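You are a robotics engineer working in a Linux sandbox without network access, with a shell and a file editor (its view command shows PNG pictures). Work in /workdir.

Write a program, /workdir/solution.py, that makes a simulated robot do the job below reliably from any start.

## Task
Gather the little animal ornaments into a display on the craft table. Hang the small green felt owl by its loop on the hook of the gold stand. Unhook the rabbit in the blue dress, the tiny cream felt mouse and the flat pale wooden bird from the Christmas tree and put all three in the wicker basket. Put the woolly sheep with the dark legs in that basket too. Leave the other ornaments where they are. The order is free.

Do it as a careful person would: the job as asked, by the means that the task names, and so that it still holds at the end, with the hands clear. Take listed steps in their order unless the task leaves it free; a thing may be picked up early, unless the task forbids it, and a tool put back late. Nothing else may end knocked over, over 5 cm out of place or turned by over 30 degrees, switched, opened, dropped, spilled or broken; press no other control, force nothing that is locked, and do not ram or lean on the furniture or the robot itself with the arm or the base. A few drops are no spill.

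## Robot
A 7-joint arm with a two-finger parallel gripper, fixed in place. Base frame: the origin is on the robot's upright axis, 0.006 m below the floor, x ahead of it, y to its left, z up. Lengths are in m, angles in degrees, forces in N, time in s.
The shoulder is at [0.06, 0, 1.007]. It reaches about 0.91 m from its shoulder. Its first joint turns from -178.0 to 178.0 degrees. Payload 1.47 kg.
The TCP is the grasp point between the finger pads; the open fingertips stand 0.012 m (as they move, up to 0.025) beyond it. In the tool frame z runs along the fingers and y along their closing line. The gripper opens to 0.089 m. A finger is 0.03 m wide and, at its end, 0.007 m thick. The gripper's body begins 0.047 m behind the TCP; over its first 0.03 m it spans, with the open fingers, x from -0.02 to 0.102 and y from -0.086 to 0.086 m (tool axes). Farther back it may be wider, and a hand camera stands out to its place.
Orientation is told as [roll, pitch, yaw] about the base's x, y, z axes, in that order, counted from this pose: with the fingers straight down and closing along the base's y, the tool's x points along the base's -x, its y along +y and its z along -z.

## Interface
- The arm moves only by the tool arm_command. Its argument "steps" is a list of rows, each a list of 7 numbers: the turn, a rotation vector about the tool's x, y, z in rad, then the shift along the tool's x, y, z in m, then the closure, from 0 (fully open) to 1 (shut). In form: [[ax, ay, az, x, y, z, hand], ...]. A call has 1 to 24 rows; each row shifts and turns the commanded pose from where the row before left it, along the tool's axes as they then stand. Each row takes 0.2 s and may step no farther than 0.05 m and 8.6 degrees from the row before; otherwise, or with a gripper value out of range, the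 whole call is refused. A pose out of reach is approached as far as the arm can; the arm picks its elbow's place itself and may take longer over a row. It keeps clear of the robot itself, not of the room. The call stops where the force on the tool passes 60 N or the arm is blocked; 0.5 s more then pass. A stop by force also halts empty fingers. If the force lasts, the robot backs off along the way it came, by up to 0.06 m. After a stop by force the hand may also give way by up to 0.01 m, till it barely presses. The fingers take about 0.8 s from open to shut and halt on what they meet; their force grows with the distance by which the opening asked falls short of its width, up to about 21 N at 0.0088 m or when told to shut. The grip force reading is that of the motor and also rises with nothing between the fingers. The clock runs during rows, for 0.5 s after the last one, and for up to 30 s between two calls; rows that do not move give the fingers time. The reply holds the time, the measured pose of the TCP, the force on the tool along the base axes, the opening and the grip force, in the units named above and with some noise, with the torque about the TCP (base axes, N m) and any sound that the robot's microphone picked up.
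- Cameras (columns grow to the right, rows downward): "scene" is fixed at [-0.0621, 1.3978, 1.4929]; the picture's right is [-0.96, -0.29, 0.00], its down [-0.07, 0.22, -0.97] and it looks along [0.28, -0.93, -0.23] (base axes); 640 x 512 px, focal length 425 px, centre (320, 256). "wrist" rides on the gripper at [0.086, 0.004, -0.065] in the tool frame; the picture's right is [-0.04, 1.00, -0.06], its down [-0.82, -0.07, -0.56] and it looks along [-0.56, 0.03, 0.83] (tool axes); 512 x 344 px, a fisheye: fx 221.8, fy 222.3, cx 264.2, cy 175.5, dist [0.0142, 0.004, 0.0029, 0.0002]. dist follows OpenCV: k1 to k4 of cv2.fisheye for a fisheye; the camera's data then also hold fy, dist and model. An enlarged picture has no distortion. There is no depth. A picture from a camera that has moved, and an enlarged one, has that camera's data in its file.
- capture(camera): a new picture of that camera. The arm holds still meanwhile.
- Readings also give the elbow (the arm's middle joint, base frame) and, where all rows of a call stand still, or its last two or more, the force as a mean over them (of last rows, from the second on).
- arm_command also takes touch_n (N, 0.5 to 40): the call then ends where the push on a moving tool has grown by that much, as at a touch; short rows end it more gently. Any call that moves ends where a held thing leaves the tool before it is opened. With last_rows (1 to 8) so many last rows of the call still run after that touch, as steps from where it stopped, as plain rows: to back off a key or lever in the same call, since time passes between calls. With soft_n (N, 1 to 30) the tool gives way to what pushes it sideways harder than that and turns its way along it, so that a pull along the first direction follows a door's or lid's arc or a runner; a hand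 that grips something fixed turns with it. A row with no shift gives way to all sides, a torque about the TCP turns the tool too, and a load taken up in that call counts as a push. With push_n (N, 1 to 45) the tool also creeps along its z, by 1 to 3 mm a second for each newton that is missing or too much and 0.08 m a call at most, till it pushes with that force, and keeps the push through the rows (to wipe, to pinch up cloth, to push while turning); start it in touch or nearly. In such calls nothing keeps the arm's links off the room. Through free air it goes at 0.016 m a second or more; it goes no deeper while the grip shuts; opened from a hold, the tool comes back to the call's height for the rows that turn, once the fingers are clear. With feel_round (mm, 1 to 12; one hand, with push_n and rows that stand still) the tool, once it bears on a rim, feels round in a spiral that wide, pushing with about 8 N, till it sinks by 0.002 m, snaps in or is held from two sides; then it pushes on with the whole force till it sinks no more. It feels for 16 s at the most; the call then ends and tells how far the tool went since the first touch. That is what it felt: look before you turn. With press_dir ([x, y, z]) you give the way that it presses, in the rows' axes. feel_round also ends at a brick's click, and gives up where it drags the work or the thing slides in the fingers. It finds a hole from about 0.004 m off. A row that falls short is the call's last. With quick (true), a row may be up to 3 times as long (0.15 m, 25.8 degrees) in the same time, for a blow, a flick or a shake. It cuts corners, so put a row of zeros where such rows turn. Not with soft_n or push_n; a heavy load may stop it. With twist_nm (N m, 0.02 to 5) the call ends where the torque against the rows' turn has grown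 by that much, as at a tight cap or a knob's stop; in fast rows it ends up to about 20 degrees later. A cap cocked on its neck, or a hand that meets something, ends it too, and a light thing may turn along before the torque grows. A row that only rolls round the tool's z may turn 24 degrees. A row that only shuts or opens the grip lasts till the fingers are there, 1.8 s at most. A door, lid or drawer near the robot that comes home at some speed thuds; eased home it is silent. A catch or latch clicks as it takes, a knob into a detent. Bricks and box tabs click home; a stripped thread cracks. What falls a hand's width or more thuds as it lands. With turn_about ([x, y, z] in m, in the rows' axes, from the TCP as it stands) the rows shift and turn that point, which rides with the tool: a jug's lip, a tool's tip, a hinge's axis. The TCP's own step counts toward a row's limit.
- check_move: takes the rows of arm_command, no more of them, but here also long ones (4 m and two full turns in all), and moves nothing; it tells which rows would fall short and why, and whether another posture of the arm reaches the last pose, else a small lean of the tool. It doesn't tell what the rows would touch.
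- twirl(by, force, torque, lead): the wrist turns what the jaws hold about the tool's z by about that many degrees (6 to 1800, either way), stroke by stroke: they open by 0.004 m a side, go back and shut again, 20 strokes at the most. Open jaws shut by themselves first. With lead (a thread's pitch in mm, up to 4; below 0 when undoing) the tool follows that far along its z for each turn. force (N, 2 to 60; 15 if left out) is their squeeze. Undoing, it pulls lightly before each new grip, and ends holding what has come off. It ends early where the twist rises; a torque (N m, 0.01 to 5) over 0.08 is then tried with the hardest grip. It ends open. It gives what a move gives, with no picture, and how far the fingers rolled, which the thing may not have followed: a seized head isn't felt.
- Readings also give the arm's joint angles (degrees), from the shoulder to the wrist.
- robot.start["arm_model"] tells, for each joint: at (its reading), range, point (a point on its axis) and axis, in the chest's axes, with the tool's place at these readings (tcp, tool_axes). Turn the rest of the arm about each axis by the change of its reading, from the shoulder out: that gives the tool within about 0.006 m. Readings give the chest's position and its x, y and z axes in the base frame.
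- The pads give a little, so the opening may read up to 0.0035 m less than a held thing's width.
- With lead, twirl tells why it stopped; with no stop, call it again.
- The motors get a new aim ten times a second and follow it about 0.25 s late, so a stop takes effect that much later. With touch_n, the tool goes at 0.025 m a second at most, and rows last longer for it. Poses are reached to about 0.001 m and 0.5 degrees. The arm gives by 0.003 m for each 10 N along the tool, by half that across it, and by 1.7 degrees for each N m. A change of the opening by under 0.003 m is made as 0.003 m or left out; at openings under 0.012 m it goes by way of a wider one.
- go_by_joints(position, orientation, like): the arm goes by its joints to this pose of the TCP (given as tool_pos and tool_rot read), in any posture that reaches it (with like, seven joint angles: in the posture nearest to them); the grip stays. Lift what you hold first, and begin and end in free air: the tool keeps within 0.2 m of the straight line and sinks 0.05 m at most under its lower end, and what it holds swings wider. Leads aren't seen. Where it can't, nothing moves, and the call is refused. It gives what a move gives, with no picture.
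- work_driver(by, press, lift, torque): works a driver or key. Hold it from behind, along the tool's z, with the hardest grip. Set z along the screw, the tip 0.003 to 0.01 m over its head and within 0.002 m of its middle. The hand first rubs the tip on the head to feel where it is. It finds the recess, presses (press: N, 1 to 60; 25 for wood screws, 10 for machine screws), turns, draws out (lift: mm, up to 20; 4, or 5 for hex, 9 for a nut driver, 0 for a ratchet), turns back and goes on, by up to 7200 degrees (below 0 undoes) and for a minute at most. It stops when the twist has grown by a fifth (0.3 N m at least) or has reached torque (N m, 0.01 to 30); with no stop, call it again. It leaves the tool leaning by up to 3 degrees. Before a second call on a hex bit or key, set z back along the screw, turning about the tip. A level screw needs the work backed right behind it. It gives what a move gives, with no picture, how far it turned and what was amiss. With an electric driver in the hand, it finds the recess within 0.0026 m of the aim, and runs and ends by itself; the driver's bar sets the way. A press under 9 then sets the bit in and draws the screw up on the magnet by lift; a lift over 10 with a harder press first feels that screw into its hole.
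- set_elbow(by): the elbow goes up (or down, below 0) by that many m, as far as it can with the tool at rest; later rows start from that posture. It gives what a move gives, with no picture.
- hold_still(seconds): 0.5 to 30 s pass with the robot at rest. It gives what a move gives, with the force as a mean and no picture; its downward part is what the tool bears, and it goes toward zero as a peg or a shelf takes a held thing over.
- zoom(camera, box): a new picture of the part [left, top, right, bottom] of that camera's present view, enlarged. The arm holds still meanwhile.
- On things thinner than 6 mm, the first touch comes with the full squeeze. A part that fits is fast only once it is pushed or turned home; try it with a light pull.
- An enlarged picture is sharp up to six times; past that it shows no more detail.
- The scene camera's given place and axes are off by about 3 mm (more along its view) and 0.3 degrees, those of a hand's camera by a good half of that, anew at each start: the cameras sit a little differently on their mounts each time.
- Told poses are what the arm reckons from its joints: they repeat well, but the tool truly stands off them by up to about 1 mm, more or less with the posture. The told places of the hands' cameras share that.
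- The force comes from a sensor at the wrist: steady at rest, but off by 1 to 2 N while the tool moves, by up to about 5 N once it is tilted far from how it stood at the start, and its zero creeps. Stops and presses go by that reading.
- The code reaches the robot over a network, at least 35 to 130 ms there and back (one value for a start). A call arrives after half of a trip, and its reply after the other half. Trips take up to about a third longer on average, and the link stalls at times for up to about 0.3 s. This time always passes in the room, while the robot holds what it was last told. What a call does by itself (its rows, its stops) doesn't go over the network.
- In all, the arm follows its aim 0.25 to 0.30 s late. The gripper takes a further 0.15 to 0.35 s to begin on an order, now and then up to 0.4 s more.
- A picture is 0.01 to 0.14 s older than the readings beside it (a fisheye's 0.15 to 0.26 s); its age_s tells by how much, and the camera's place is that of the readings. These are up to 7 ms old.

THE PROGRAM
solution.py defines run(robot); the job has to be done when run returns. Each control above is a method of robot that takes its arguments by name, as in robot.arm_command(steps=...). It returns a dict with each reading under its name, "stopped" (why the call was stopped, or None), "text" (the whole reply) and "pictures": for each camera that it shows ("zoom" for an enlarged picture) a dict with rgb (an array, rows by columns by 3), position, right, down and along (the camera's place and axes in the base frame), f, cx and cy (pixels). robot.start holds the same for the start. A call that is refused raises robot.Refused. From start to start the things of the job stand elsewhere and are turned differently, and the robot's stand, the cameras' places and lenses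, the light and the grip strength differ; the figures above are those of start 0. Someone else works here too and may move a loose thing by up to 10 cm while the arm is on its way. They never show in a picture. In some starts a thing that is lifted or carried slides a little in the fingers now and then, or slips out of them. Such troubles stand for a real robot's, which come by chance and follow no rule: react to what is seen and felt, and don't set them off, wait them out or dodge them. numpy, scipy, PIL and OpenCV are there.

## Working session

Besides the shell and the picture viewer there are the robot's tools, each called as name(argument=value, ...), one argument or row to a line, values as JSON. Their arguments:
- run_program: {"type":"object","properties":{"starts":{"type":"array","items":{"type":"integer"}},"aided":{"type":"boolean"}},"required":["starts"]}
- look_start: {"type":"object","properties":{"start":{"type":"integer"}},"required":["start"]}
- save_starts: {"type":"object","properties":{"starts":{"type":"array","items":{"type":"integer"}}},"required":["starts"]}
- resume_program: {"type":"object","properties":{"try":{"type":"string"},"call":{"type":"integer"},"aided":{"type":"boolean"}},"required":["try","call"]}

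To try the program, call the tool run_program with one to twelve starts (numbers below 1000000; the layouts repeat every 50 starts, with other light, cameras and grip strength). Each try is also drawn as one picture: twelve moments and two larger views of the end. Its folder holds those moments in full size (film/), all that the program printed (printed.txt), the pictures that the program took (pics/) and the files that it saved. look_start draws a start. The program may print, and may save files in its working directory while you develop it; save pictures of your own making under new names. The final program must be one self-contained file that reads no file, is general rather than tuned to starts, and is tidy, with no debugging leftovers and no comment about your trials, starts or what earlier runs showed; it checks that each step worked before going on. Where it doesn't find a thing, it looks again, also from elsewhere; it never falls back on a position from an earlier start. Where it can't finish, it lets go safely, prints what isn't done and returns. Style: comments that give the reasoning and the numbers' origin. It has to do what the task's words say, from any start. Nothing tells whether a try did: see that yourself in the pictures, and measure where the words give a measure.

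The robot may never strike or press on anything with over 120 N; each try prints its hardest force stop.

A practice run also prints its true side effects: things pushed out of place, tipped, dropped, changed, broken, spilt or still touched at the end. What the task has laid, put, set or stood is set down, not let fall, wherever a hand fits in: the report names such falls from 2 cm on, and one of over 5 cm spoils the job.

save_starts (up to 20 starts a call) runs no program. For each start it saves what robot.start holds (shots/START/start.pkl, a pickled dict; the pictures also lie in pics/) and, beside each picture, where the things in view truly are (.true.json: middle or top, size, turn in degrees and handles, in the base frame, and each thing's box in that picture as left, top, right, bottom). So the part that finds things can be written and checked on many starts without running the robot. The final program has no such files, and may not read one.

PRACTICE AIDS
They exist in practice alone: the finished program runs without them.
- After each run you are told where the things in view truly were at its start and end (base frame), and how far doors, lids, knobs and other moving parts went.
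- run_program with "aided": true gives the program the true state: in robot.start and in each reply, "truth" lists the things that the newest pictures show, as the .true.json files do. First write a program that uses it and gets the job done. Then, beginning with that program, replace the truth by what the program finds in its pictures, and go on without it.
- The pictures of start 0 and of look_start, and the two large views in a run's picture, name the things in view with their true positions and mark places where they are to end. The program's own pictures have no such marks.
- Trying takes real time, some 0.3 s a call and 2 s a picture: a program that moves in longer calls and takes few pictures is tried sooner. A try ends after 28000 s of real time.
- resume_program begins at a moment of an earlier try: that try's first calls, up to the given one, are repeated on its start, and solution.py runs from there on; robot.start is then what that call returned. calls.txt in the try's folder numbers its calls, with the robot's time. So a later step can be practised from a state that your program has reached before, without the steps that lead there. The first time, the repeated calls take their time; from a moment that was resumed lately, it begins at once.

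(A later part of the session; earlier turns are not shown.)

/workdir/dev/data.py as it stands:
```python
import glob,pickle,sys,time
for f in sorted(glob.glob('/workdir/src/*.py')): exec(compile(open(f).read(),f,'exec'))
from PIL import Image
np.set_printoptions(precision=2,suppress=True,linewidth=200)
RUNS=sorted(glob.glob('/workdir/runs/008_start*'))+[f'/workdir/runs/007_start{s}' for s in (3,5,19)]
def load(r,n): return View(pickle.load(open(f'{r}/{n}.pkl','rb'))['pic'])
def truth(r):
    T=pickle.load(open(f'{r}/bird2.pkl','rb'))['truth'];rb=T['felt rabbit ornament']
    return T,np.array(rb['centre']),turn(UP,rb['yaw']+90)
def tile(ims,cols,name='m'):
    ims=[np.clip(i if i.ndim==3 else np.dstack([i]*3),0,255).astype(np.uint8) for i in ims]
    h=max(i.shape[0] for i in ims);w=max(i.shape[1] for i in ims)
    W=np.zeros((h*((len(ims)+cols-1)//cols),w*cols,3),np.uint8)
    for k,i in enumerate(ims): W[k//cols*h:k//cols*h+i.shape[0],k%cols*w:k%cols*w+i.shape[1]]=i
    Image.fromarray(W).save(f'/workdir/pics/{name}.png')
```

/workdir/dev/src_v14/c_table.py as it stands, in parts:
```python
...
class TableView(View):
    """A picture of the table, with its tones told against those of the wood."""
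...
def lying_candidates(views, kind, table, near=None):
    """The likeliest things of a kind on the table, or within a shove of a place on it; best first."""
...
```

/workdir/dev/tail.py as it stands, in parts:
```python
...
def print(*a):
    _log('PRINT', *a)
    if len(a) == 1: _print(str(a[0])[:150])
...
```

run_program(
  starts=[30,31,32,33,34,35,36,37,38,39],
)

```text
start 30: the program ran to its end; ended at 466 s after 268 calls; force stops 0; side effects: none; picture: runs/113_start30/film.png
truly, at the start (base frame, m): felt owl ornament middle [0.391, 0.344, 0.781], turned 41.0 degrees; display stand hook top [0.522, 0.517, 1.07], turned -149.0 degrees; wooden bird ornament middle [0.488, -0.205, 1.399], turned -50.0 degrees; wicker basket middle [0.179, 0.467, 0.815], turned 135.0 degrees; felt rabbit ornament middle [0.542, -0.271, 1.598], turned -50.0 degrees; felt mouse ornament middle [0.525, -0.19, 1.526], turned -49.0 degrees; felt sheep ornament middle [0.319, 0.243, 0.78], turned 43.0 degrees; large lace bow middle [0.39, -0.3, 1.134], turned -50.0 degrees; teal paper honeycomb ball middle [0.668, 0.002, 1.311], turned -50.0 degrees; large ribbon bow middle [0.407, -0.38, 1.247], turned -50.0 degrees; pink paper honeycomb drop middle [0.445, -0.376, 1.072], turned -50.0 degrees
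truly, at the end (base frame, m): felt owl ornament middle [0.516, 0.527, 1.031], turned 155.0 degrees; display stand hook top [0.522, 0.517, 1.07], turned -149.0 degrees; wooden bird ornament middle [0.104, 0.49, 0.784], turned -4.0 degrees; wicker basket middle [0.181, 0.47, 0.815], turned 135.0 degrees; felt rabbit ornament middle [0.182, 0.455, 0.819], turned 68.0 degrees; felt mouse ornament middle [0.174, 0.513, 0.788], turned -58.0 degrees; felt sheep ornament middle [0.195, 0.468, 0.788], turned -47.0 degrees
truly, parts that move: green fold-out ornament cover turns from 0 (shut) to 355 (open) degrees: -0 at the start, -0 to -0 on the way, -0 at the end; brown fold-out ornament cover turns from 0 (shut) to 355 (open) degrees: 354.8 at the start, 354.8 to 354.8 on the way, 354.8 at the end
All five animals are in their places.

start 31: the program ran to its end; ended at 469 s after 268 calls; force stops 0; side effects: none; picture: runs/113_start31/film.png
truly, at the start (base frame, m): felt owl ornament middle [0.508, -0.031, 0.768], turned 2.0 degrees; display stand hook top [0.721, -0.008, 1.057], turned 161.0 degrees; wooden bird ornament middle [0.232, -0.513, 1.386], turned -89.0 degrees; wicker basket middle [0.407, 0.356, 0.803], turned 100.0 degrees; felt rabbit ornament middle [0.231, -0.598, 1.585], turned -89.0 degrees; felt mouse ornament middle [0.27, -0.526, 1.513], turned -89.0 degrees; felt sheep ornament middle [0.39, -0.061, 0.767], turned 4.0 degrees
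truly, at the end (base frame, m): felt owl ornament middle [0.725, 0.003, 1.018], turned 107.0 degrees; display stand hook top [0.721, -0.008, 1.057], turned 161.0 degrees; wooden bird ornament middle [0.424, 0.439, 0.771], turned -90.0 degrees; wicker basket middle [0.408, 0.357, 0.803], turned 100.0 degrees; felt rabbit ornament middle [0.404, 0.336, 0.792], turned 60.0 degrees; felt mouse ornament middle [0.378, 0.333, 0.776], turned -104.0 degrees; felt sheep ornament middle [0.442, 0.359, 0.775], turned 92.0 degrees
truly, parts that move: green fold-out ornament cover turns from 0 (shut) to 355 (open) degrees: -0 at the start, -0 to -0 on the way, -0 at the end; brown fold-out ornament cover turns from 0 (shut) to 355 (open) degrees: 354.8 at the start, 354.8 to 354.8 on the way, 354.8 at the end
All five animals are in their places.

start 32: the program ran to its end; ended at 512 s after 282 calls; force stops 0; side effects: none; picture: runs/113_start32/film.png
truly, at the start (base frame, m): felt owl ornament middle [0.414, 0.353, 0.769], turned 45.0 degrees; display stand hook top [0.523, 0.548, 1.058], turned -133.0 degrees; wicker basket middle [0.082, 0.537, 0.805], turned 130.0 degrees; felt rabbit ornament middle [0.603, -0.25, 1.586], turned -46.0 degrees; felt mouse ornament middle [0.581, -0.171, 1.513], turned -46.0 degrees; felt sheep ornament middle [0.347, 0.248, 0.768], turned 47.0 degrees; large lace bow middle [0.453, -0.289, 1.122], turned -46.0 degrees; large ribbon bow middle [0.475, -0.369, 1.235], turned -46.0 degrees; teal paper honeycomb ball middle [0.711, 0.03, 1.298], turned -46.0 degrees; pink paper honeycomb drop middle [0.513, -0.361, 1.059], turned -46.0 degrees
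truly, at the end (base frame, m): felt owl ornament middle [0.513, 0.559, 1.019], turned 160.0 degrees; display stand hook top [0.523, 0.548, 1.058], turned -133.0 degrees; wooden bird ornament middle [0.141, 0.479, 0.796], turned 177.0 degrees; wicker basket middle [0.082, 0.538, 0.805], turned 130.0 degrees; felt rabbit ornament middle [0.072, 0.555, 0.801], turned -110.0 degrees; felt mouse ornament middle [0.106, 0.553, 0.775], turned -111.0 degrees; felt sheep ornament middle [0.098, 0.576, 0.776], turned 146.0 degrees
truly, parts that move: green fold-out ornament cover turns from 0 (shut) to 355 (open) degrees: -0 at the start, -0 to -0 on the way, -0 at the end; brown fold-out ornament cover turns from 0 (shut) to 355 (open) degrees: 354.8 at the start, 354.8 to 354.8 on the way, 354.8 at the end
All five animals are in their places.

start 33: the program ran to its end; ended at 469 s after 272 calls; force stops 0; side effects: none; picture: runs/113_start33/film.png
truly, at the start (base frame, m): felt owl ornament middle [0.665, 0.127, 0.781], turned 6.0 degrees; display stand hook top [0.866, 0.209, 1.07], turned -162.0 degrees; wicker basket middle [0.572, 0.403, 0.817], turned -68.0 degrees; felt rabbit ornament middle [0.436, -0.461, 1.597], turned -85.0 degrees; felt mouse ornament middle [0.468, -0.386, 1.525], turned -84.0 degrees; felt sheep ornament middle [0.548, 0.088, 0.78], turned 10.0 degrees; large lace bow middle [0.295, -0.398, 1.134], turned -85.0 degrees
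truly, at the end (base frame, m): felt owl ornament middle [0.862, 0.22, 1.031], turned 137.0 degrees; display stand hook top [0.865, 0.21, 1.07], turned -161.0 degrees; wooden bird ornament middle [0.574, 0.318, 0.783], turned 103.0 degrees; wicker basket middle [0.573, 0.404, 0.817], turned -68.0 degrees; felt rabbit ornament middle [0.576, 0.425, 0.809], turned 176.0 degrees; felt mouse ornament middle [0.612, 0.374, 0.788], turned 82.0 degrees; felt sheep ornament middle [0.552, 0.418, 0.788], turned -63.0 degrees
truly, parts that move: right table drawer slides from 0 (shut) to 320 (open) mm: 0 at the start, 0 to 0 on the way, 0 at the end; green fold-out ornament cover turns from 0 (shut) to 355 (open) degrees: -0 at the start, -0 to -0 on the way, -0 at the end; brown fold-out ornament cover turns from 0 (shut) to 355 (open) degrees: 354.8 at the start, 354.8 to 354.8 on the way, 354.8 at the end
All five animals are in their places.

start 34: the program ran to its end; ended at 564 s after 318 calls; force stops 0; side effects: none; picture: runs/113_start34/film.png
truly, at the start (base frame, m): felt owl ornament middle [0.407, 0.547, 0.765], turned 50.0 degrees; display stand hook top [0.497, 0.72, 1.054], turned -121.0 degrees; wooden bird ornament middle [0.573, 0.017, 1.383], turned -42.0 degrees; wicker basket middle [0.125, 0.715, 0.801], turned -3.0 degrees; felt rabbit ornament middle [0.634, -0.042, 1.581], turned -42.0 degrees; felt mouse ornament middle [0.607, 0.035, 1.509], turned -42.0 degrees; felt sheep ornament middle [0.345, 0.437, 0.764], turned 55.0 degrees; large lace bow middle [0.487, -0.09, 1.118], turned -42.0 degrees; large ribbon bow middle [0.514, -0.168, 1.231], turned -42.0 degrees; pink paper honeycomb drop middle [0.551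, -0.159, 1.055], turned -42.0 degrees; knitted skate ornament middle [0.581, -0.213, 1.317], turned -42.0 degrees; teal paper honeycomb ball middle [0.725, 0.244, 1.294], turned -42.0 degrees
truly, at the end (base frame, m): felt owl ornament middle [0.489, 0.724, 1.015], turned -179.0 degrees; display stand hook top [0.496, 0.72, 1.054], turned -121.0 degrees; wooden bird ornament middle [0.202, 0.744, 0.786], turned 98.0 degrees; wicker basket middle [0.22, 0.729, 0.801], turned -4.0 degrees; felt rabbit ornament middle [0.164, 0.737, 0.793], turned 1.0 degrees; felt mouse ornament middle [0.256, 0.75, 0.772], turned 139.0 degrees; felt sheep ornament middle [0.225, 0.765, 0.772], turned 176.0 degrees
truly, parts that move: green fold-out ornament cover turns from 0 (shut) to 355 (open) degrees: -0 at the start, -0 to -0 on the way, -0 at the end; right table drawer slides from 0 (shut) to 320 (open) mm: 0 at the start, 0 to 0 on the way, 0 at the end; brown fold-out ornament cover turns from 0 (shut) to 355 (open) degrees: 354.8 at the start, 354.8 to 354.8 on the way, 354.8 at the end
The sheep: it slipped from the fingers.
The sheep: it was not seen in the basket.
All five animals are in their places.

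start 35: the program ran to its end; ended at 467 s after 264 calls; force stops 0; side effects: none; picture: runs/113_start35/film.png
truly, at the start (base frame, m): felt owl ornament middle [0.428, 0.463, 0.776], turned 46.0 degrees; display stand hook top [0.535, 0.642, 1.065], turned -127.0 degrees; wooden bird ornament middle [0.567, -0.075, 1.394], turned -45.0 degrees; wicker basket middle [0.225, 0.583, 0.81], turned 55.0 degrees; felt rabbit ornament middle [0.626, -0.137, 1.593], turned -45.0 degrees; felt mouse ornament middle [0.603, -0.058, 1.521], turned -45.0 degrees; felt sheep ornament middle [0.363, 0.357, 0.776], turned 48.0 degrees; large lace bow middle [0.477, -0.178, 1.13], turned -45.0 degrees; large ribbon bow middle [0.5, -0.257, 1.242], turned -45.0 degrees; pink paper honeycomb drop middle [0.537, -0.249, 1.067], turned -45.0 degrees; knitted skate ornament middle [0.564, -0.305, 1.328], turned -45.0 degrees; teal paper honeycomb ball middle [0.73, 0.145, 1.306], turned -45.0 degrees
truly, at the end (base frame, m): felt owl ornament middle [0.527, 0.648, 1.026], turned 177.0 degrees; display stand hook top [0.535, 0.642, 1.065], turned -128.0 degrees; wooden bird ornament middle [0.187, 0.504, 0.803], turned 149.0 degrees; wicker basket middle [0.225, 0.583, 0.81], turned 55.0 degrees; felt rabbit ornament middle [0.205, 0.574, 0.793], turned -54.0 degrees; felt mouse ornament middle [0.186, 0.586, 0.784], turned -141.0 degrees; felt sheep ornament middle [0.225, 0.599, 0.783], turned 49.0 degrees
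truly, parts that move: right table drawer slides from 0 (shut) to 320 (open) mm: 0 at the start, 0 to 0 on the way, 0 at the end; green fold-out ornament cover turns from 0 (shut) to 355 (open) degrees: -0 at the start, -0 to -0 on the way, -0 at the end
All five animals are in their places.

start 36: the program ran to its end; ended at 564 s after 315 calls; force stops 0; side effects: none; picture: runs/113_start36/film.png
truly, at the start (base frame, m): felt owl ornament middle [0.478, 0.432, 0.771], turned 42.0 degrees; display stand hook top [0.618, 0.571, 1.06], turned -123.0 degrees; wooden bird ornament middle [0.585, -0.114, 1.389], turned -49.0 degrees; wicker basket middle [0.236, 0.627, 0.805], turned -38.0 degrees; felt rabbit ornament middle [0.639, -0.179, 1.587], turned -49.0 degrees; felt mouse ornament middle [0.621, -0.099, 1.515], turned -48.0 degrees; felt sheep ornament middle [0.408, 0.331, 0.77], turned 45.0 degrees; large lace bow middle [0.488, -0.211, 1.124], turned -49.0 degrees; large ribbon bow middle [0.506, -0.291, 1.237], turned -49.0 degrees; pink paper honeycomb drop middle [0.544, -0.285, 1.061], turned -49.0 degrees; knitted skate ornament middle [0.567, -0.343, 1.323], turned -49.0 degrees; teal paper honeycomb ball middle [0.761, 0.096, 1.3], turned -49.0 degrees
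truly, at the end (base frame, m): felt owl ornament middle [0.61, 0.575, 1.021], turned -179.0 degrees; display stand hook top [0.617, 0.57, 1.06], turned -122.0 degrees; wooden bird ornament middle [0.185, 0.704, 0.773], turned -18.0 degrees; wicker basket middle [0.244, 0.627, 0.805], turned -39.0 degrees; felt rabbit ornament middle [0.257, 0.611, 0.795], turned 34.0 degrees; felt mouse ornament middle [0.251, 0.657, 0.778], turned 113.0 degrees; felt sheep ornament middle [0.267, 0.621, 0.777], turned -46.0 degrees
truly, parts that move: green fold-out ornament cover turns from 0 (shut) to 355 (open) degrees: -0 at the start, -0 to -0 on the way, -0 at the end; right table drawer slides from 0 (shut) to 320 (open) mm: 0 at the start, 0 to 0 on the way, 0 at the end; brown fold-out ornament cover turns from 0 (shut) to 355 (open) degrees: 354.8 at the start, 354.8 to 354.8 on the way, 354.8 at the end
The owl: it slipped from the fingers.
All five animals are in their places.

start 37: the program ran to its end; ended at 499 s after 271 calls; force stops 0; side effects: none; picture: runs/113_start37/film.png
truly, at the start (base frame, m): felt owl ornament middle [0.358, 0.409, 0.78], turned 53.0 degrees; display stand hook top [0.464, 0.612, 1.069], turned -136.0 degrees; wooden bird ornament middle [0.558, -0.11, 1.398], turned -39.0 degrees; wicker basket middle [0.124, 0.527, 0.816], turned -69.0 degrees; felt rabbit ornament middle [0.624, -0.164, 1.597], turned -39.0 degrees; felt mouse ornament middle [0.592, -0.088, 1.525], turned -38.0 degrees; felt sheep ornament middle [0.303, 0.293, 0.78], turned 62.0 degrees; large lace bow middle [0.48, -0.222, 1.134], turned -39.0 degrees; large ribbon bow middle [0.512, -0.298, 1.246], turned -39.0 degrees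; teal paper honeycomb ball middle [0.695, 0.128, 1.31], turned -39.0 degrees; pink paper honeycomb drop middle [0.549, -0.286, 1.071], turned -39.0 degrees
truly, at the end (base frame, m): felt owl ornament middle [0.457, 0.617, 1.03], turned 171.0 degrees; display stand hook top [0.461, 0.612, 1.069], turned -134.0 degrees; wooden bird ornament middle [0.099, 0.547, 0.808], turned -165.0 degrees; wicker basket middle [0.124, 0.528, 0.816], turned -69.0 degrees; felt rabbit ornament middle [0.126, 0.511, 0.804], turned 51.0 degrees; felt mouse ornament middle [0.106, 0.502, 0.788], turned -84.0 degrees; felt sheep ornament middle [0.16, 0.535, 0.788], turned 108.0 degrees
truly, parts that move: green fold-out ornament cover turns from 0 (shut) to 355 (open) degrees: -0 at the start, -0 to -0 on the way, -0 at the end; brown fold-out ornament cover turns from 0 (shut) to 355 (open) degrees: 354.8 at the start, 354.8 to 354.8 on the way, 354.8 at the end
All five animals are in their places.

start 38: the program ran to its end; ended at 493 s after 275 calls; force stops 0; side effects: none; picture: runs/113_start38/film.png
truly, at the start (base frame, m): felt owl ornament middle [0.601, -0.025, 0.768], turned -5.0 degrees; display stand hook top [0.801, -0.025, 1.057], turned 155.0 degrees; wooden bird ornament middle [0.268, -0.47, 1.386], turned -96.0 degrees; wicker basket middle [0.539, 0.336, 0.804], turned 88.0 degrees; felt rabbit ornament middle [0.257, -0.555, 1.585], turned -96.0 degrees; felt mouse ornament middle [0.304, -0.487, 1.513], turned -96.0 degrees; felt sheep ornament middle [0.478, -0.041, 0.767], turned -4.0 degrees
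truly, at the end (base frame, m): felt owl ornament middle [0.801, -0.014, 1.018], turned 97.0 degrees; display stand hook top [0.798, -0.023, 1.057], turned 157.0 degrees; wooden bird ornament middle [0.546, 0.361, 0.772], turned -121.0 degrees; wicker basket middle [0.543, 0.336, 0.804], turned 88.0 degrees; felt rabbit ornament middle [0.552, 0.345, 0.792], turned -176.0 degrees; felt mouse ornament middle [0.573, 0.35, 0.776], turned 47.0 degrees; felt sheep ornament middle [0.559, 0.312, 0.775], turned -95.0 degrees
truly, parts that move: green fold-out ornament cover turns from 0 (shut) to 355 (open) degrees: -0 at the start, -0 to -0 on the way, -0 at the end; right table drawer slides from 0 (shut) to 320 (open) mm: 0 at the start, 0 to 0 on the way, 0 at the end; brown fold-out ornament cover turns from 0 (shut) to 355 (open) degrees: 354.8 at the start, 354.8 to 354.8 on the way, 354.8 at the end
All five animals are in their places.

start 39: the program ran to its end; ended at 483 s after 272 calls; force stops 0; side effects: none; picture: runs/113_start39/film.png
truly, at the start (base frame, m): felt owl ornament middle [0.406, 0.415, 0.765], turned 52.0 degrees; display stand hook top [0.481, 0.577, 1.053], turned -111.0 degrees; wooden bird ornament middle [0.603, -0.106, 1.382], turned -39.0 degrees; wicker basket middle [0.203, 0.491, 0.799], turned -133.0 degrees; felt rabbit ornament middle [0.668, -0.161, 1.581], turned -39.0 degrees; felt mouse ornament middle [0.636, -0.085, 1.509], turned -39.0 degrees; felt sheep ornament middle [0.354, 0.302, 0.764], turned 54.0 degrees; large lace bow middle [0.524, -0.218, 1.118], turned -39.0 degrees; large ribbon bow middle [0.555, -0.294, 1.23], turned -39.0 degrees; pink paper honeycomb drop middle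 [0.592, -0.282, 1.055], turned -39.0 degrees; teal paper honeycomb ball middle [0.741, 0.13, 1.294], turned -39.0 degrees
truly, at the end (base frame, m): felt owl ornament middle [0.475, 0.579, 1.014], turned -180.0 degrees; display stand hook top [0.481, 0.577, 1.053], turned -111.0 degrees; wooden bird ornament middle [0.176, 0.453, 0.768], turned 145.0 degrees; wicker basket middle [0.203, 0.491, 0.799], turned -133.0 degrees; felt rabbit ornament middle [0.183, 0.483, 0.787], turned -39.0 degrees; felt mouse ornament middle [0.241, 0.496, 0.771], turned 13.0 degrees; felt sheep ornament middle [0.183, 0.525, 0.771], turned -124.0 degrees
truly, parts that move: right table drawer slides from 0 (shut) to 320 (open) mm: 0 at the start, 0 to 0 on the way, 0 at the end; green fold-out ornament cover turns from 0 (shut) to 355 (open) degrees: -0 at the start, -0 to -0 on the way, -0 at the end; brown fold-out ornament cover turns from 0 (shut) to 355 (open) degrees: 354.8 at the start, 354.8 to 354.8 on the way, 354.8 at the end
All five animals are in their places.
```

```bash
cd /workdir; python3 - <<'E'
import numpy as np
D={30:([.516,.527,1.031],[.522,.517,1.07],[.181,.47,.815,135],[[.104,.49,.784],[.182,.455,.819],[.174,.513,.788],[.195,.468,.788]]),
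31:([.725,.003,1.018],[.721,-.008,1.057],[.408,.357,.803,100],[[.424,.439,.771],[.404,.336,.792],[.378,.333,.776],[.442,.359,.775]]),
32:([.513,.559,1.019],[.523,.548,1.058],[.082,.538,.805,130],[[.141,.479,.796],[.072,.555,.801],[.106,.553,.775],[.098,.576,.776]]),
33:([.862,.22,1.031],[.865,.21,1.07],[.573,.404,.817,-68],[[.574,.318,.783],[.576,.425,.809],[.612,.374,.788],[.552,.418,.788]]),
34:([.489,.724,1.015],[.496,.72,1.054],[.22,.729,.801,-4],[[.202,.744,.786],[.164,.737,.793],[.256,.75,.772],[.225,.765,.772]]),
35:([.527,.648,1.026],[.535,.642,1.065],[.225,.583,.81,55],[[.187,.504,.803],[.205,.574,.793],[.186,.586,.784],[.225,.599,.783]]),
36:([.61,.575,1.021],[.617,.57,1.06],[.244,.627,.805,-39],[[.185,.704,.773],[.257,.611,.795],[.251,.657,.778],[.267,.621,.777]]),
37:([.457,.617,1.03],[.461,.612,1.069],[.124,.528,.816,-69],[[.099,.547,.808],[.126,.511,.804],[.106,.502,.788],[.16,.535,.788]]),
38:([.801,-.014,1.018],[.798,-.023,1.057],[.543,.336,.804,88],[[.546,.361,.772],[.552,.345,.792],[.573,.35,.776],[.559,.312,.775]]),
39:([.475,.579,1.014],[.481,.577,1.053],[.203,.491,.799,-133],[[.176,.453,.768],[.183,.483,.787],[.241,.496,.771],[.183,.525,.771]])}
for k,(o,h,b,A) in D.items():
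    a=np.radians(b[3]);R=np.array([[np.cos(a),-np.sin(a),0],[np.sin(a),np.cos(a),0],[0,0,1]])
    d=np.subtract(o,h)*1e3;print(k,'owl aside %.0f below %.0f'%(np.hypot(*d[:2]),-d[2]),(1e3*(np.array(A)-b[:3])@R).round().astype(int).tolist())
E
ls runs/113_start34/pics | tr '\n' ' ' | cut -c1-1500; cat dev/pp.py; ls runs/113_start34/film
```

```text
30 owl aside 12 below 39 [[69, 40, -31], [-11, 10, 4], [35, -25, -27], [-11, -8, -27]]
31 owl aside 12 below 39 [[78, -30, -32], [-20, 8, -11], [-18, 34, -27], [-4, -34, -28]]
32 owl aside 15 below 39 [[-83, -7, -9], [19, -3, -4], [-4, -28, -30], [19, -37, -29]]
33 owl aside 10 below 39 [[80, -31, -34], [-18, 11, -8], [42, 25, -29], [-21, -14, -29]]
34 owl aside 8 below 39 [[-19, 14, -15], [-56, 4, -8], [34, 23, -29], [2, 36, -29]]
35 owl aside 10 below 39 [[-87, -14, -7], [-19, 11, -17], [-20, 34, -26], [13, 9, -27]]
36 owl aside 9 below 39 [[-94, 23, -32], [20, -4, -10], [-13, 28, -27], [22, 10, -28]]
37 owl aside 6 below 39 [[-27, -17, -8], [17, -4, -12], [18, -26, -28], [6, 36, -28]]
38 owl aside 9 below 39 [[25, -2, -32], [9, -9, -12], [15, -29, -28], [-23, -17, -29]]
39 owl aside 6 below 39 [[46, 6, -31], [19, -9, -12], [-30, 24, -28], [-11, -38, -28]]
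000_scene.json 000_scene.png 000_wrist.json 000_wrist.png 001_wrist.json 001_wrist.png 002_scene.json 002_scene.png 009_wrist.json 009_wrist.png 014_wrist.json 014_wrist.png 016_wrist.json 016_wrist.png 019_wrist.json 019_wrist.png 021_wrist.json 021_wrist.png 024_wrist.json 024_wrist.png 027_zoom.json 027_zoom.png 029_zoom.json 029_zoom.png 032_zoom.json 032_zoom.png 045_wrist.json 045_wrist.png 052_wrist.json 052_wrist.png 055_wrist.json 055_wrist.png 071_wrist.json 071_wrist.png 078_wrist.json 078_wrist.png 081_wrist.json 081_wrist.png 083_wrist.json 083_wrist.png 085_wrist.json 085_wrist.png 088_wrist.json 088_wrist.png 090_zoom.json 090_zoom.png 092_zoom.json 092_zoom.png 095_zoom.json 095_zoom.png 106_wrist.json 106_wrist.png 119_wrist.json 119_wrist.png 125_wrist.json 125_wrist.png 127_wrist.json 127_wrist.png 129_wrist.json 129_wrist.png 131_zoom.json 131_zoom.png 133_zoom.json 133_zoom.png 135_zoom.json 135_zoom.png 138_zoom.json 138_zoom.png 142_zoom.json 142_zoom.png 144_zoom.json 144_zoom.png 146_zoom.json 146_zoom.png 176_wrist.json 176_wrist.png 178_wrist.json 178_wrist.png 190_wrist.json 190_wrist.png 199_zoom.json 199_zoom.png 201_zoom.json 201_zoom.png 203_zoom.json 203_zoom.png 232_wrist.json 232_wrist.png 234_wrist.json 234_wrist.png 248_wrist.json 248_wrist.png 255_zoom.json 255_zoom.png 257_zoom.json 257_zoom.png 260_zoom.json 260_zoom.png 291_wrist.json 291_wrist.png 294_wrist.json 294_wrist.png 305_wrist.json 305_wrist.png 307_zoom.json 307_zoom.png 310
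from data import *
# usage: pp.py cols size run:lastN ...   (pictures from pics/)
ims=[];n=int(sys.argv[2])
for g in sys.argv[3:]:
    run,sel=g.split(':')
    fs=sorted(glob.glob('/workdir/runs/'+run+'/pics/*.png'))
    fs=fs[-int(sel):] if sel.isdigit() else sorted(glob.glob('/workdir/runs/'+run+'/pics/'+sel+'.png'))
    for f in fs:
        im=cv2.imread(f)[...,::-1].copy()
        k=n/max(im.shape[:2]);im=cv2.resize(im,None,fx=k,fy=k,interpolation=cv2.INTER_AREA)
        cv2.putText(im,f.split('_start')[1][:-4].replace('/pics',''),(2,12),0,0.42,(255,255,0),1);ims.append(im)
tile(ims,int(sys.argv[1]))
00_0s.png
01_19s.png
02_52s.png
03_79s.png
04_102s.png
05_135s.png
06_183s.png
07_232s.png
08_308s.png
09_386s.png
10_478s.png
11_564s.png
```

View /workdir/runs/113_start34/film.png

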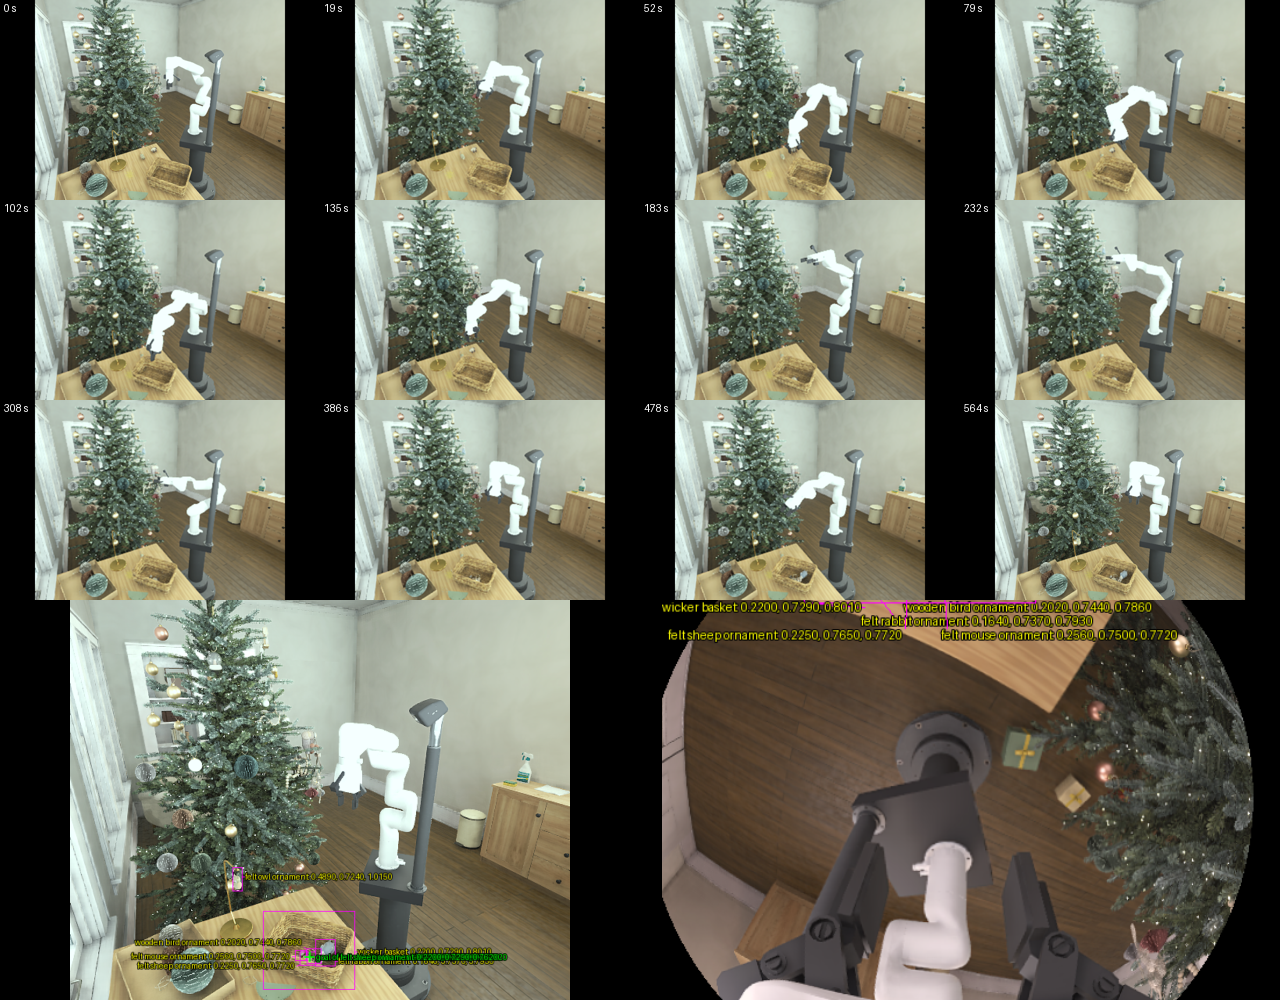

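```bash
cd /workdir/dev; python3 pp.py 5 270 113_start30:1 113_start31:1 113_start32:1 113_start33:1 113_start34:1 113_start35:1 113_start36:1 113_start37:1 113_start38:1 113_start39:1 113_start34:024_wrist 113_start34:045_wrist 113_start34:052_wrist 113_start34:055_wrist; cp ../pics/m.png ../pics/end_hooks.png; a=""; for s in 30 31 32 33 34 35 36 37 38 39; do f=$(python3 - <<E
import glob,json,numpy as np,os
fs=sorted(glob.glob('/workdir/runs/113_start$s/pics/*_wrist.json'))
ok=[f for f in fs if 1.05<json.load(open(f))['position'][2]<1.13 and json.load(open(f))['along'][2]<-.75]
print(os.path.basename(ok[-1])[:-5])
E
); a="$a 113_start$s:$f"; done; python3 pp.py 4 350 $a; cp ../pics/m.png ../pics/end_baskets.png
```

```text
(no output)
```

View /workdir/pics/end_hooks.png

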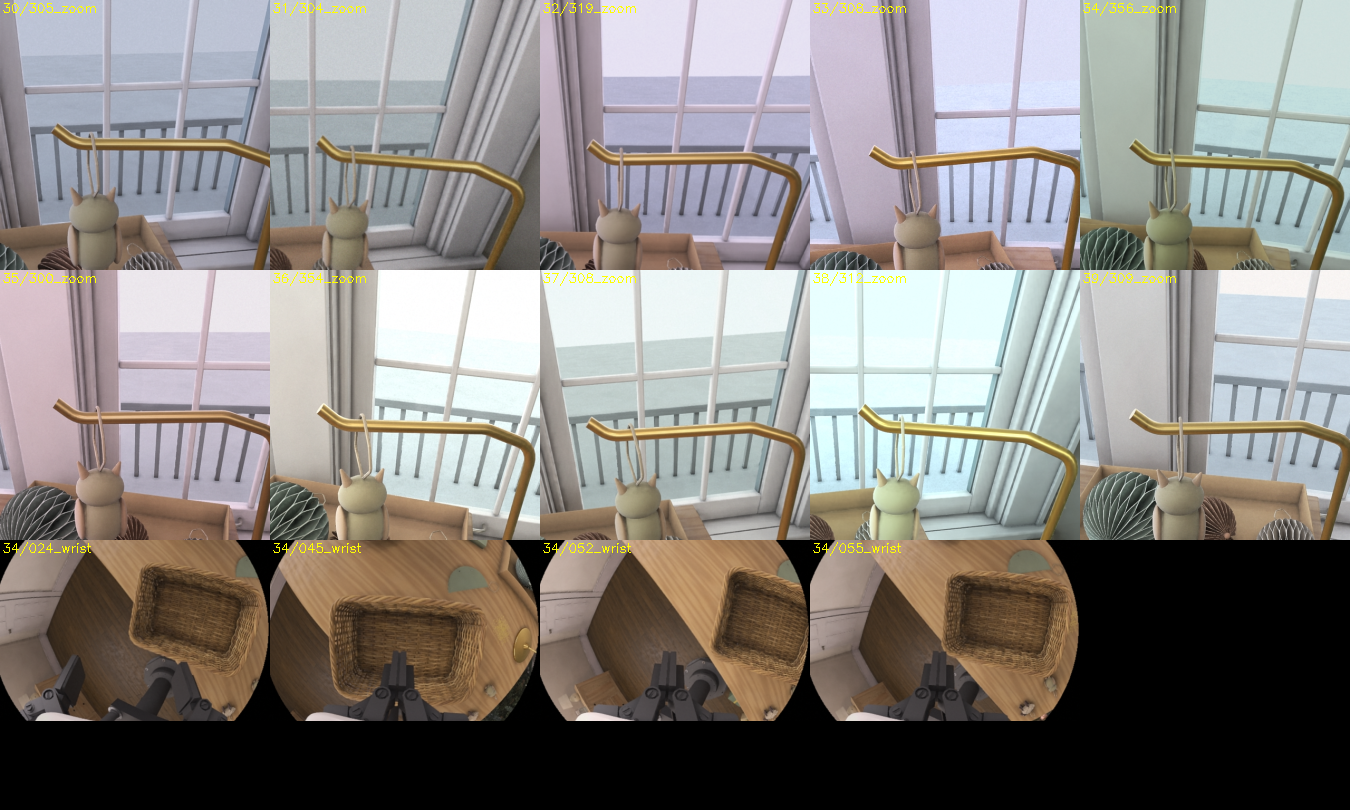

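View /workdir/pics/end_baskets.png

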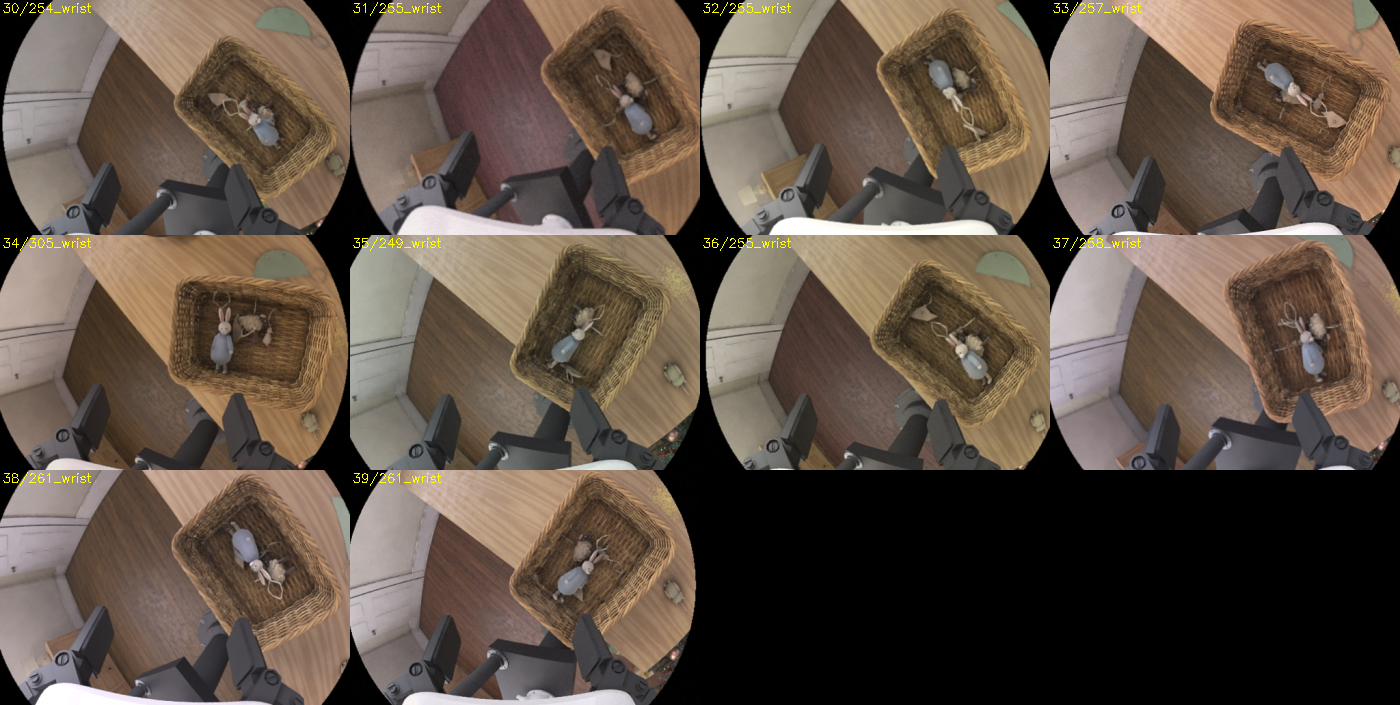

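```bash
cd /workdir/dev; sed -n 26,52p ../runs/113_start34/calls.txt; python3 - <<'E'
from data import *
import json
for n in ('024','045','052','055'):
    j=json.load(open(f'/workdir/runs/113_start34/pics/{n}_wrist.json'));j['rgb']=cv2.imread(f'/workdir/runs/113_start34/pics/{n}_wrist.png')[...,::-1]
    b=lying_candidates([TableView(j)],'basket',0.753,np.array([.16,.72,.84]))[0];print(n,np.round(j['position'],3),round(b.likeness,2),b.middle.round(3))
E
```

```text
26 45.2 s zoom
27 48.7 s arm_command
28 51.8 s arm_command
29 52.6 s arm_command
30 55.1 s arm_command
31 56.2 s hold_still
32 57.5 s arm_command
33 59.0 s hold_still
34 61.0 s arm_command
35 64.7 s arm_command
36 64.8 s capture
37 68.9 s arm_command
38 72.0 s arm_command
39 73.7 s arm_command
40 75.3 s arm_command
41 76.8 s arm_command
42 76.9 s capture
43 79.4 s arm_command
44 79.5 s capture
45 82.2 s arm_command
46 85.0 s arm_command
47 90.1 s arm_command
48 91.0 s arm_command
49 92.5 s arm_command
50 94.3 s arm_command
51 96.0 s arm_command
52 98.2 s arm_command
024 [0.12 0.74 1.09] 0.62 [0.12 0.72 0.84]
045 [0.12 0.78 1.03] 0.53 [0.12 0.71 0.84]
052 [0.12 0.75 1.09] 0.53 [0.21 0.73 0.84]
055 [0.22 0.76 1.09] 0.6 [0.22 0.73 0.84]
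```

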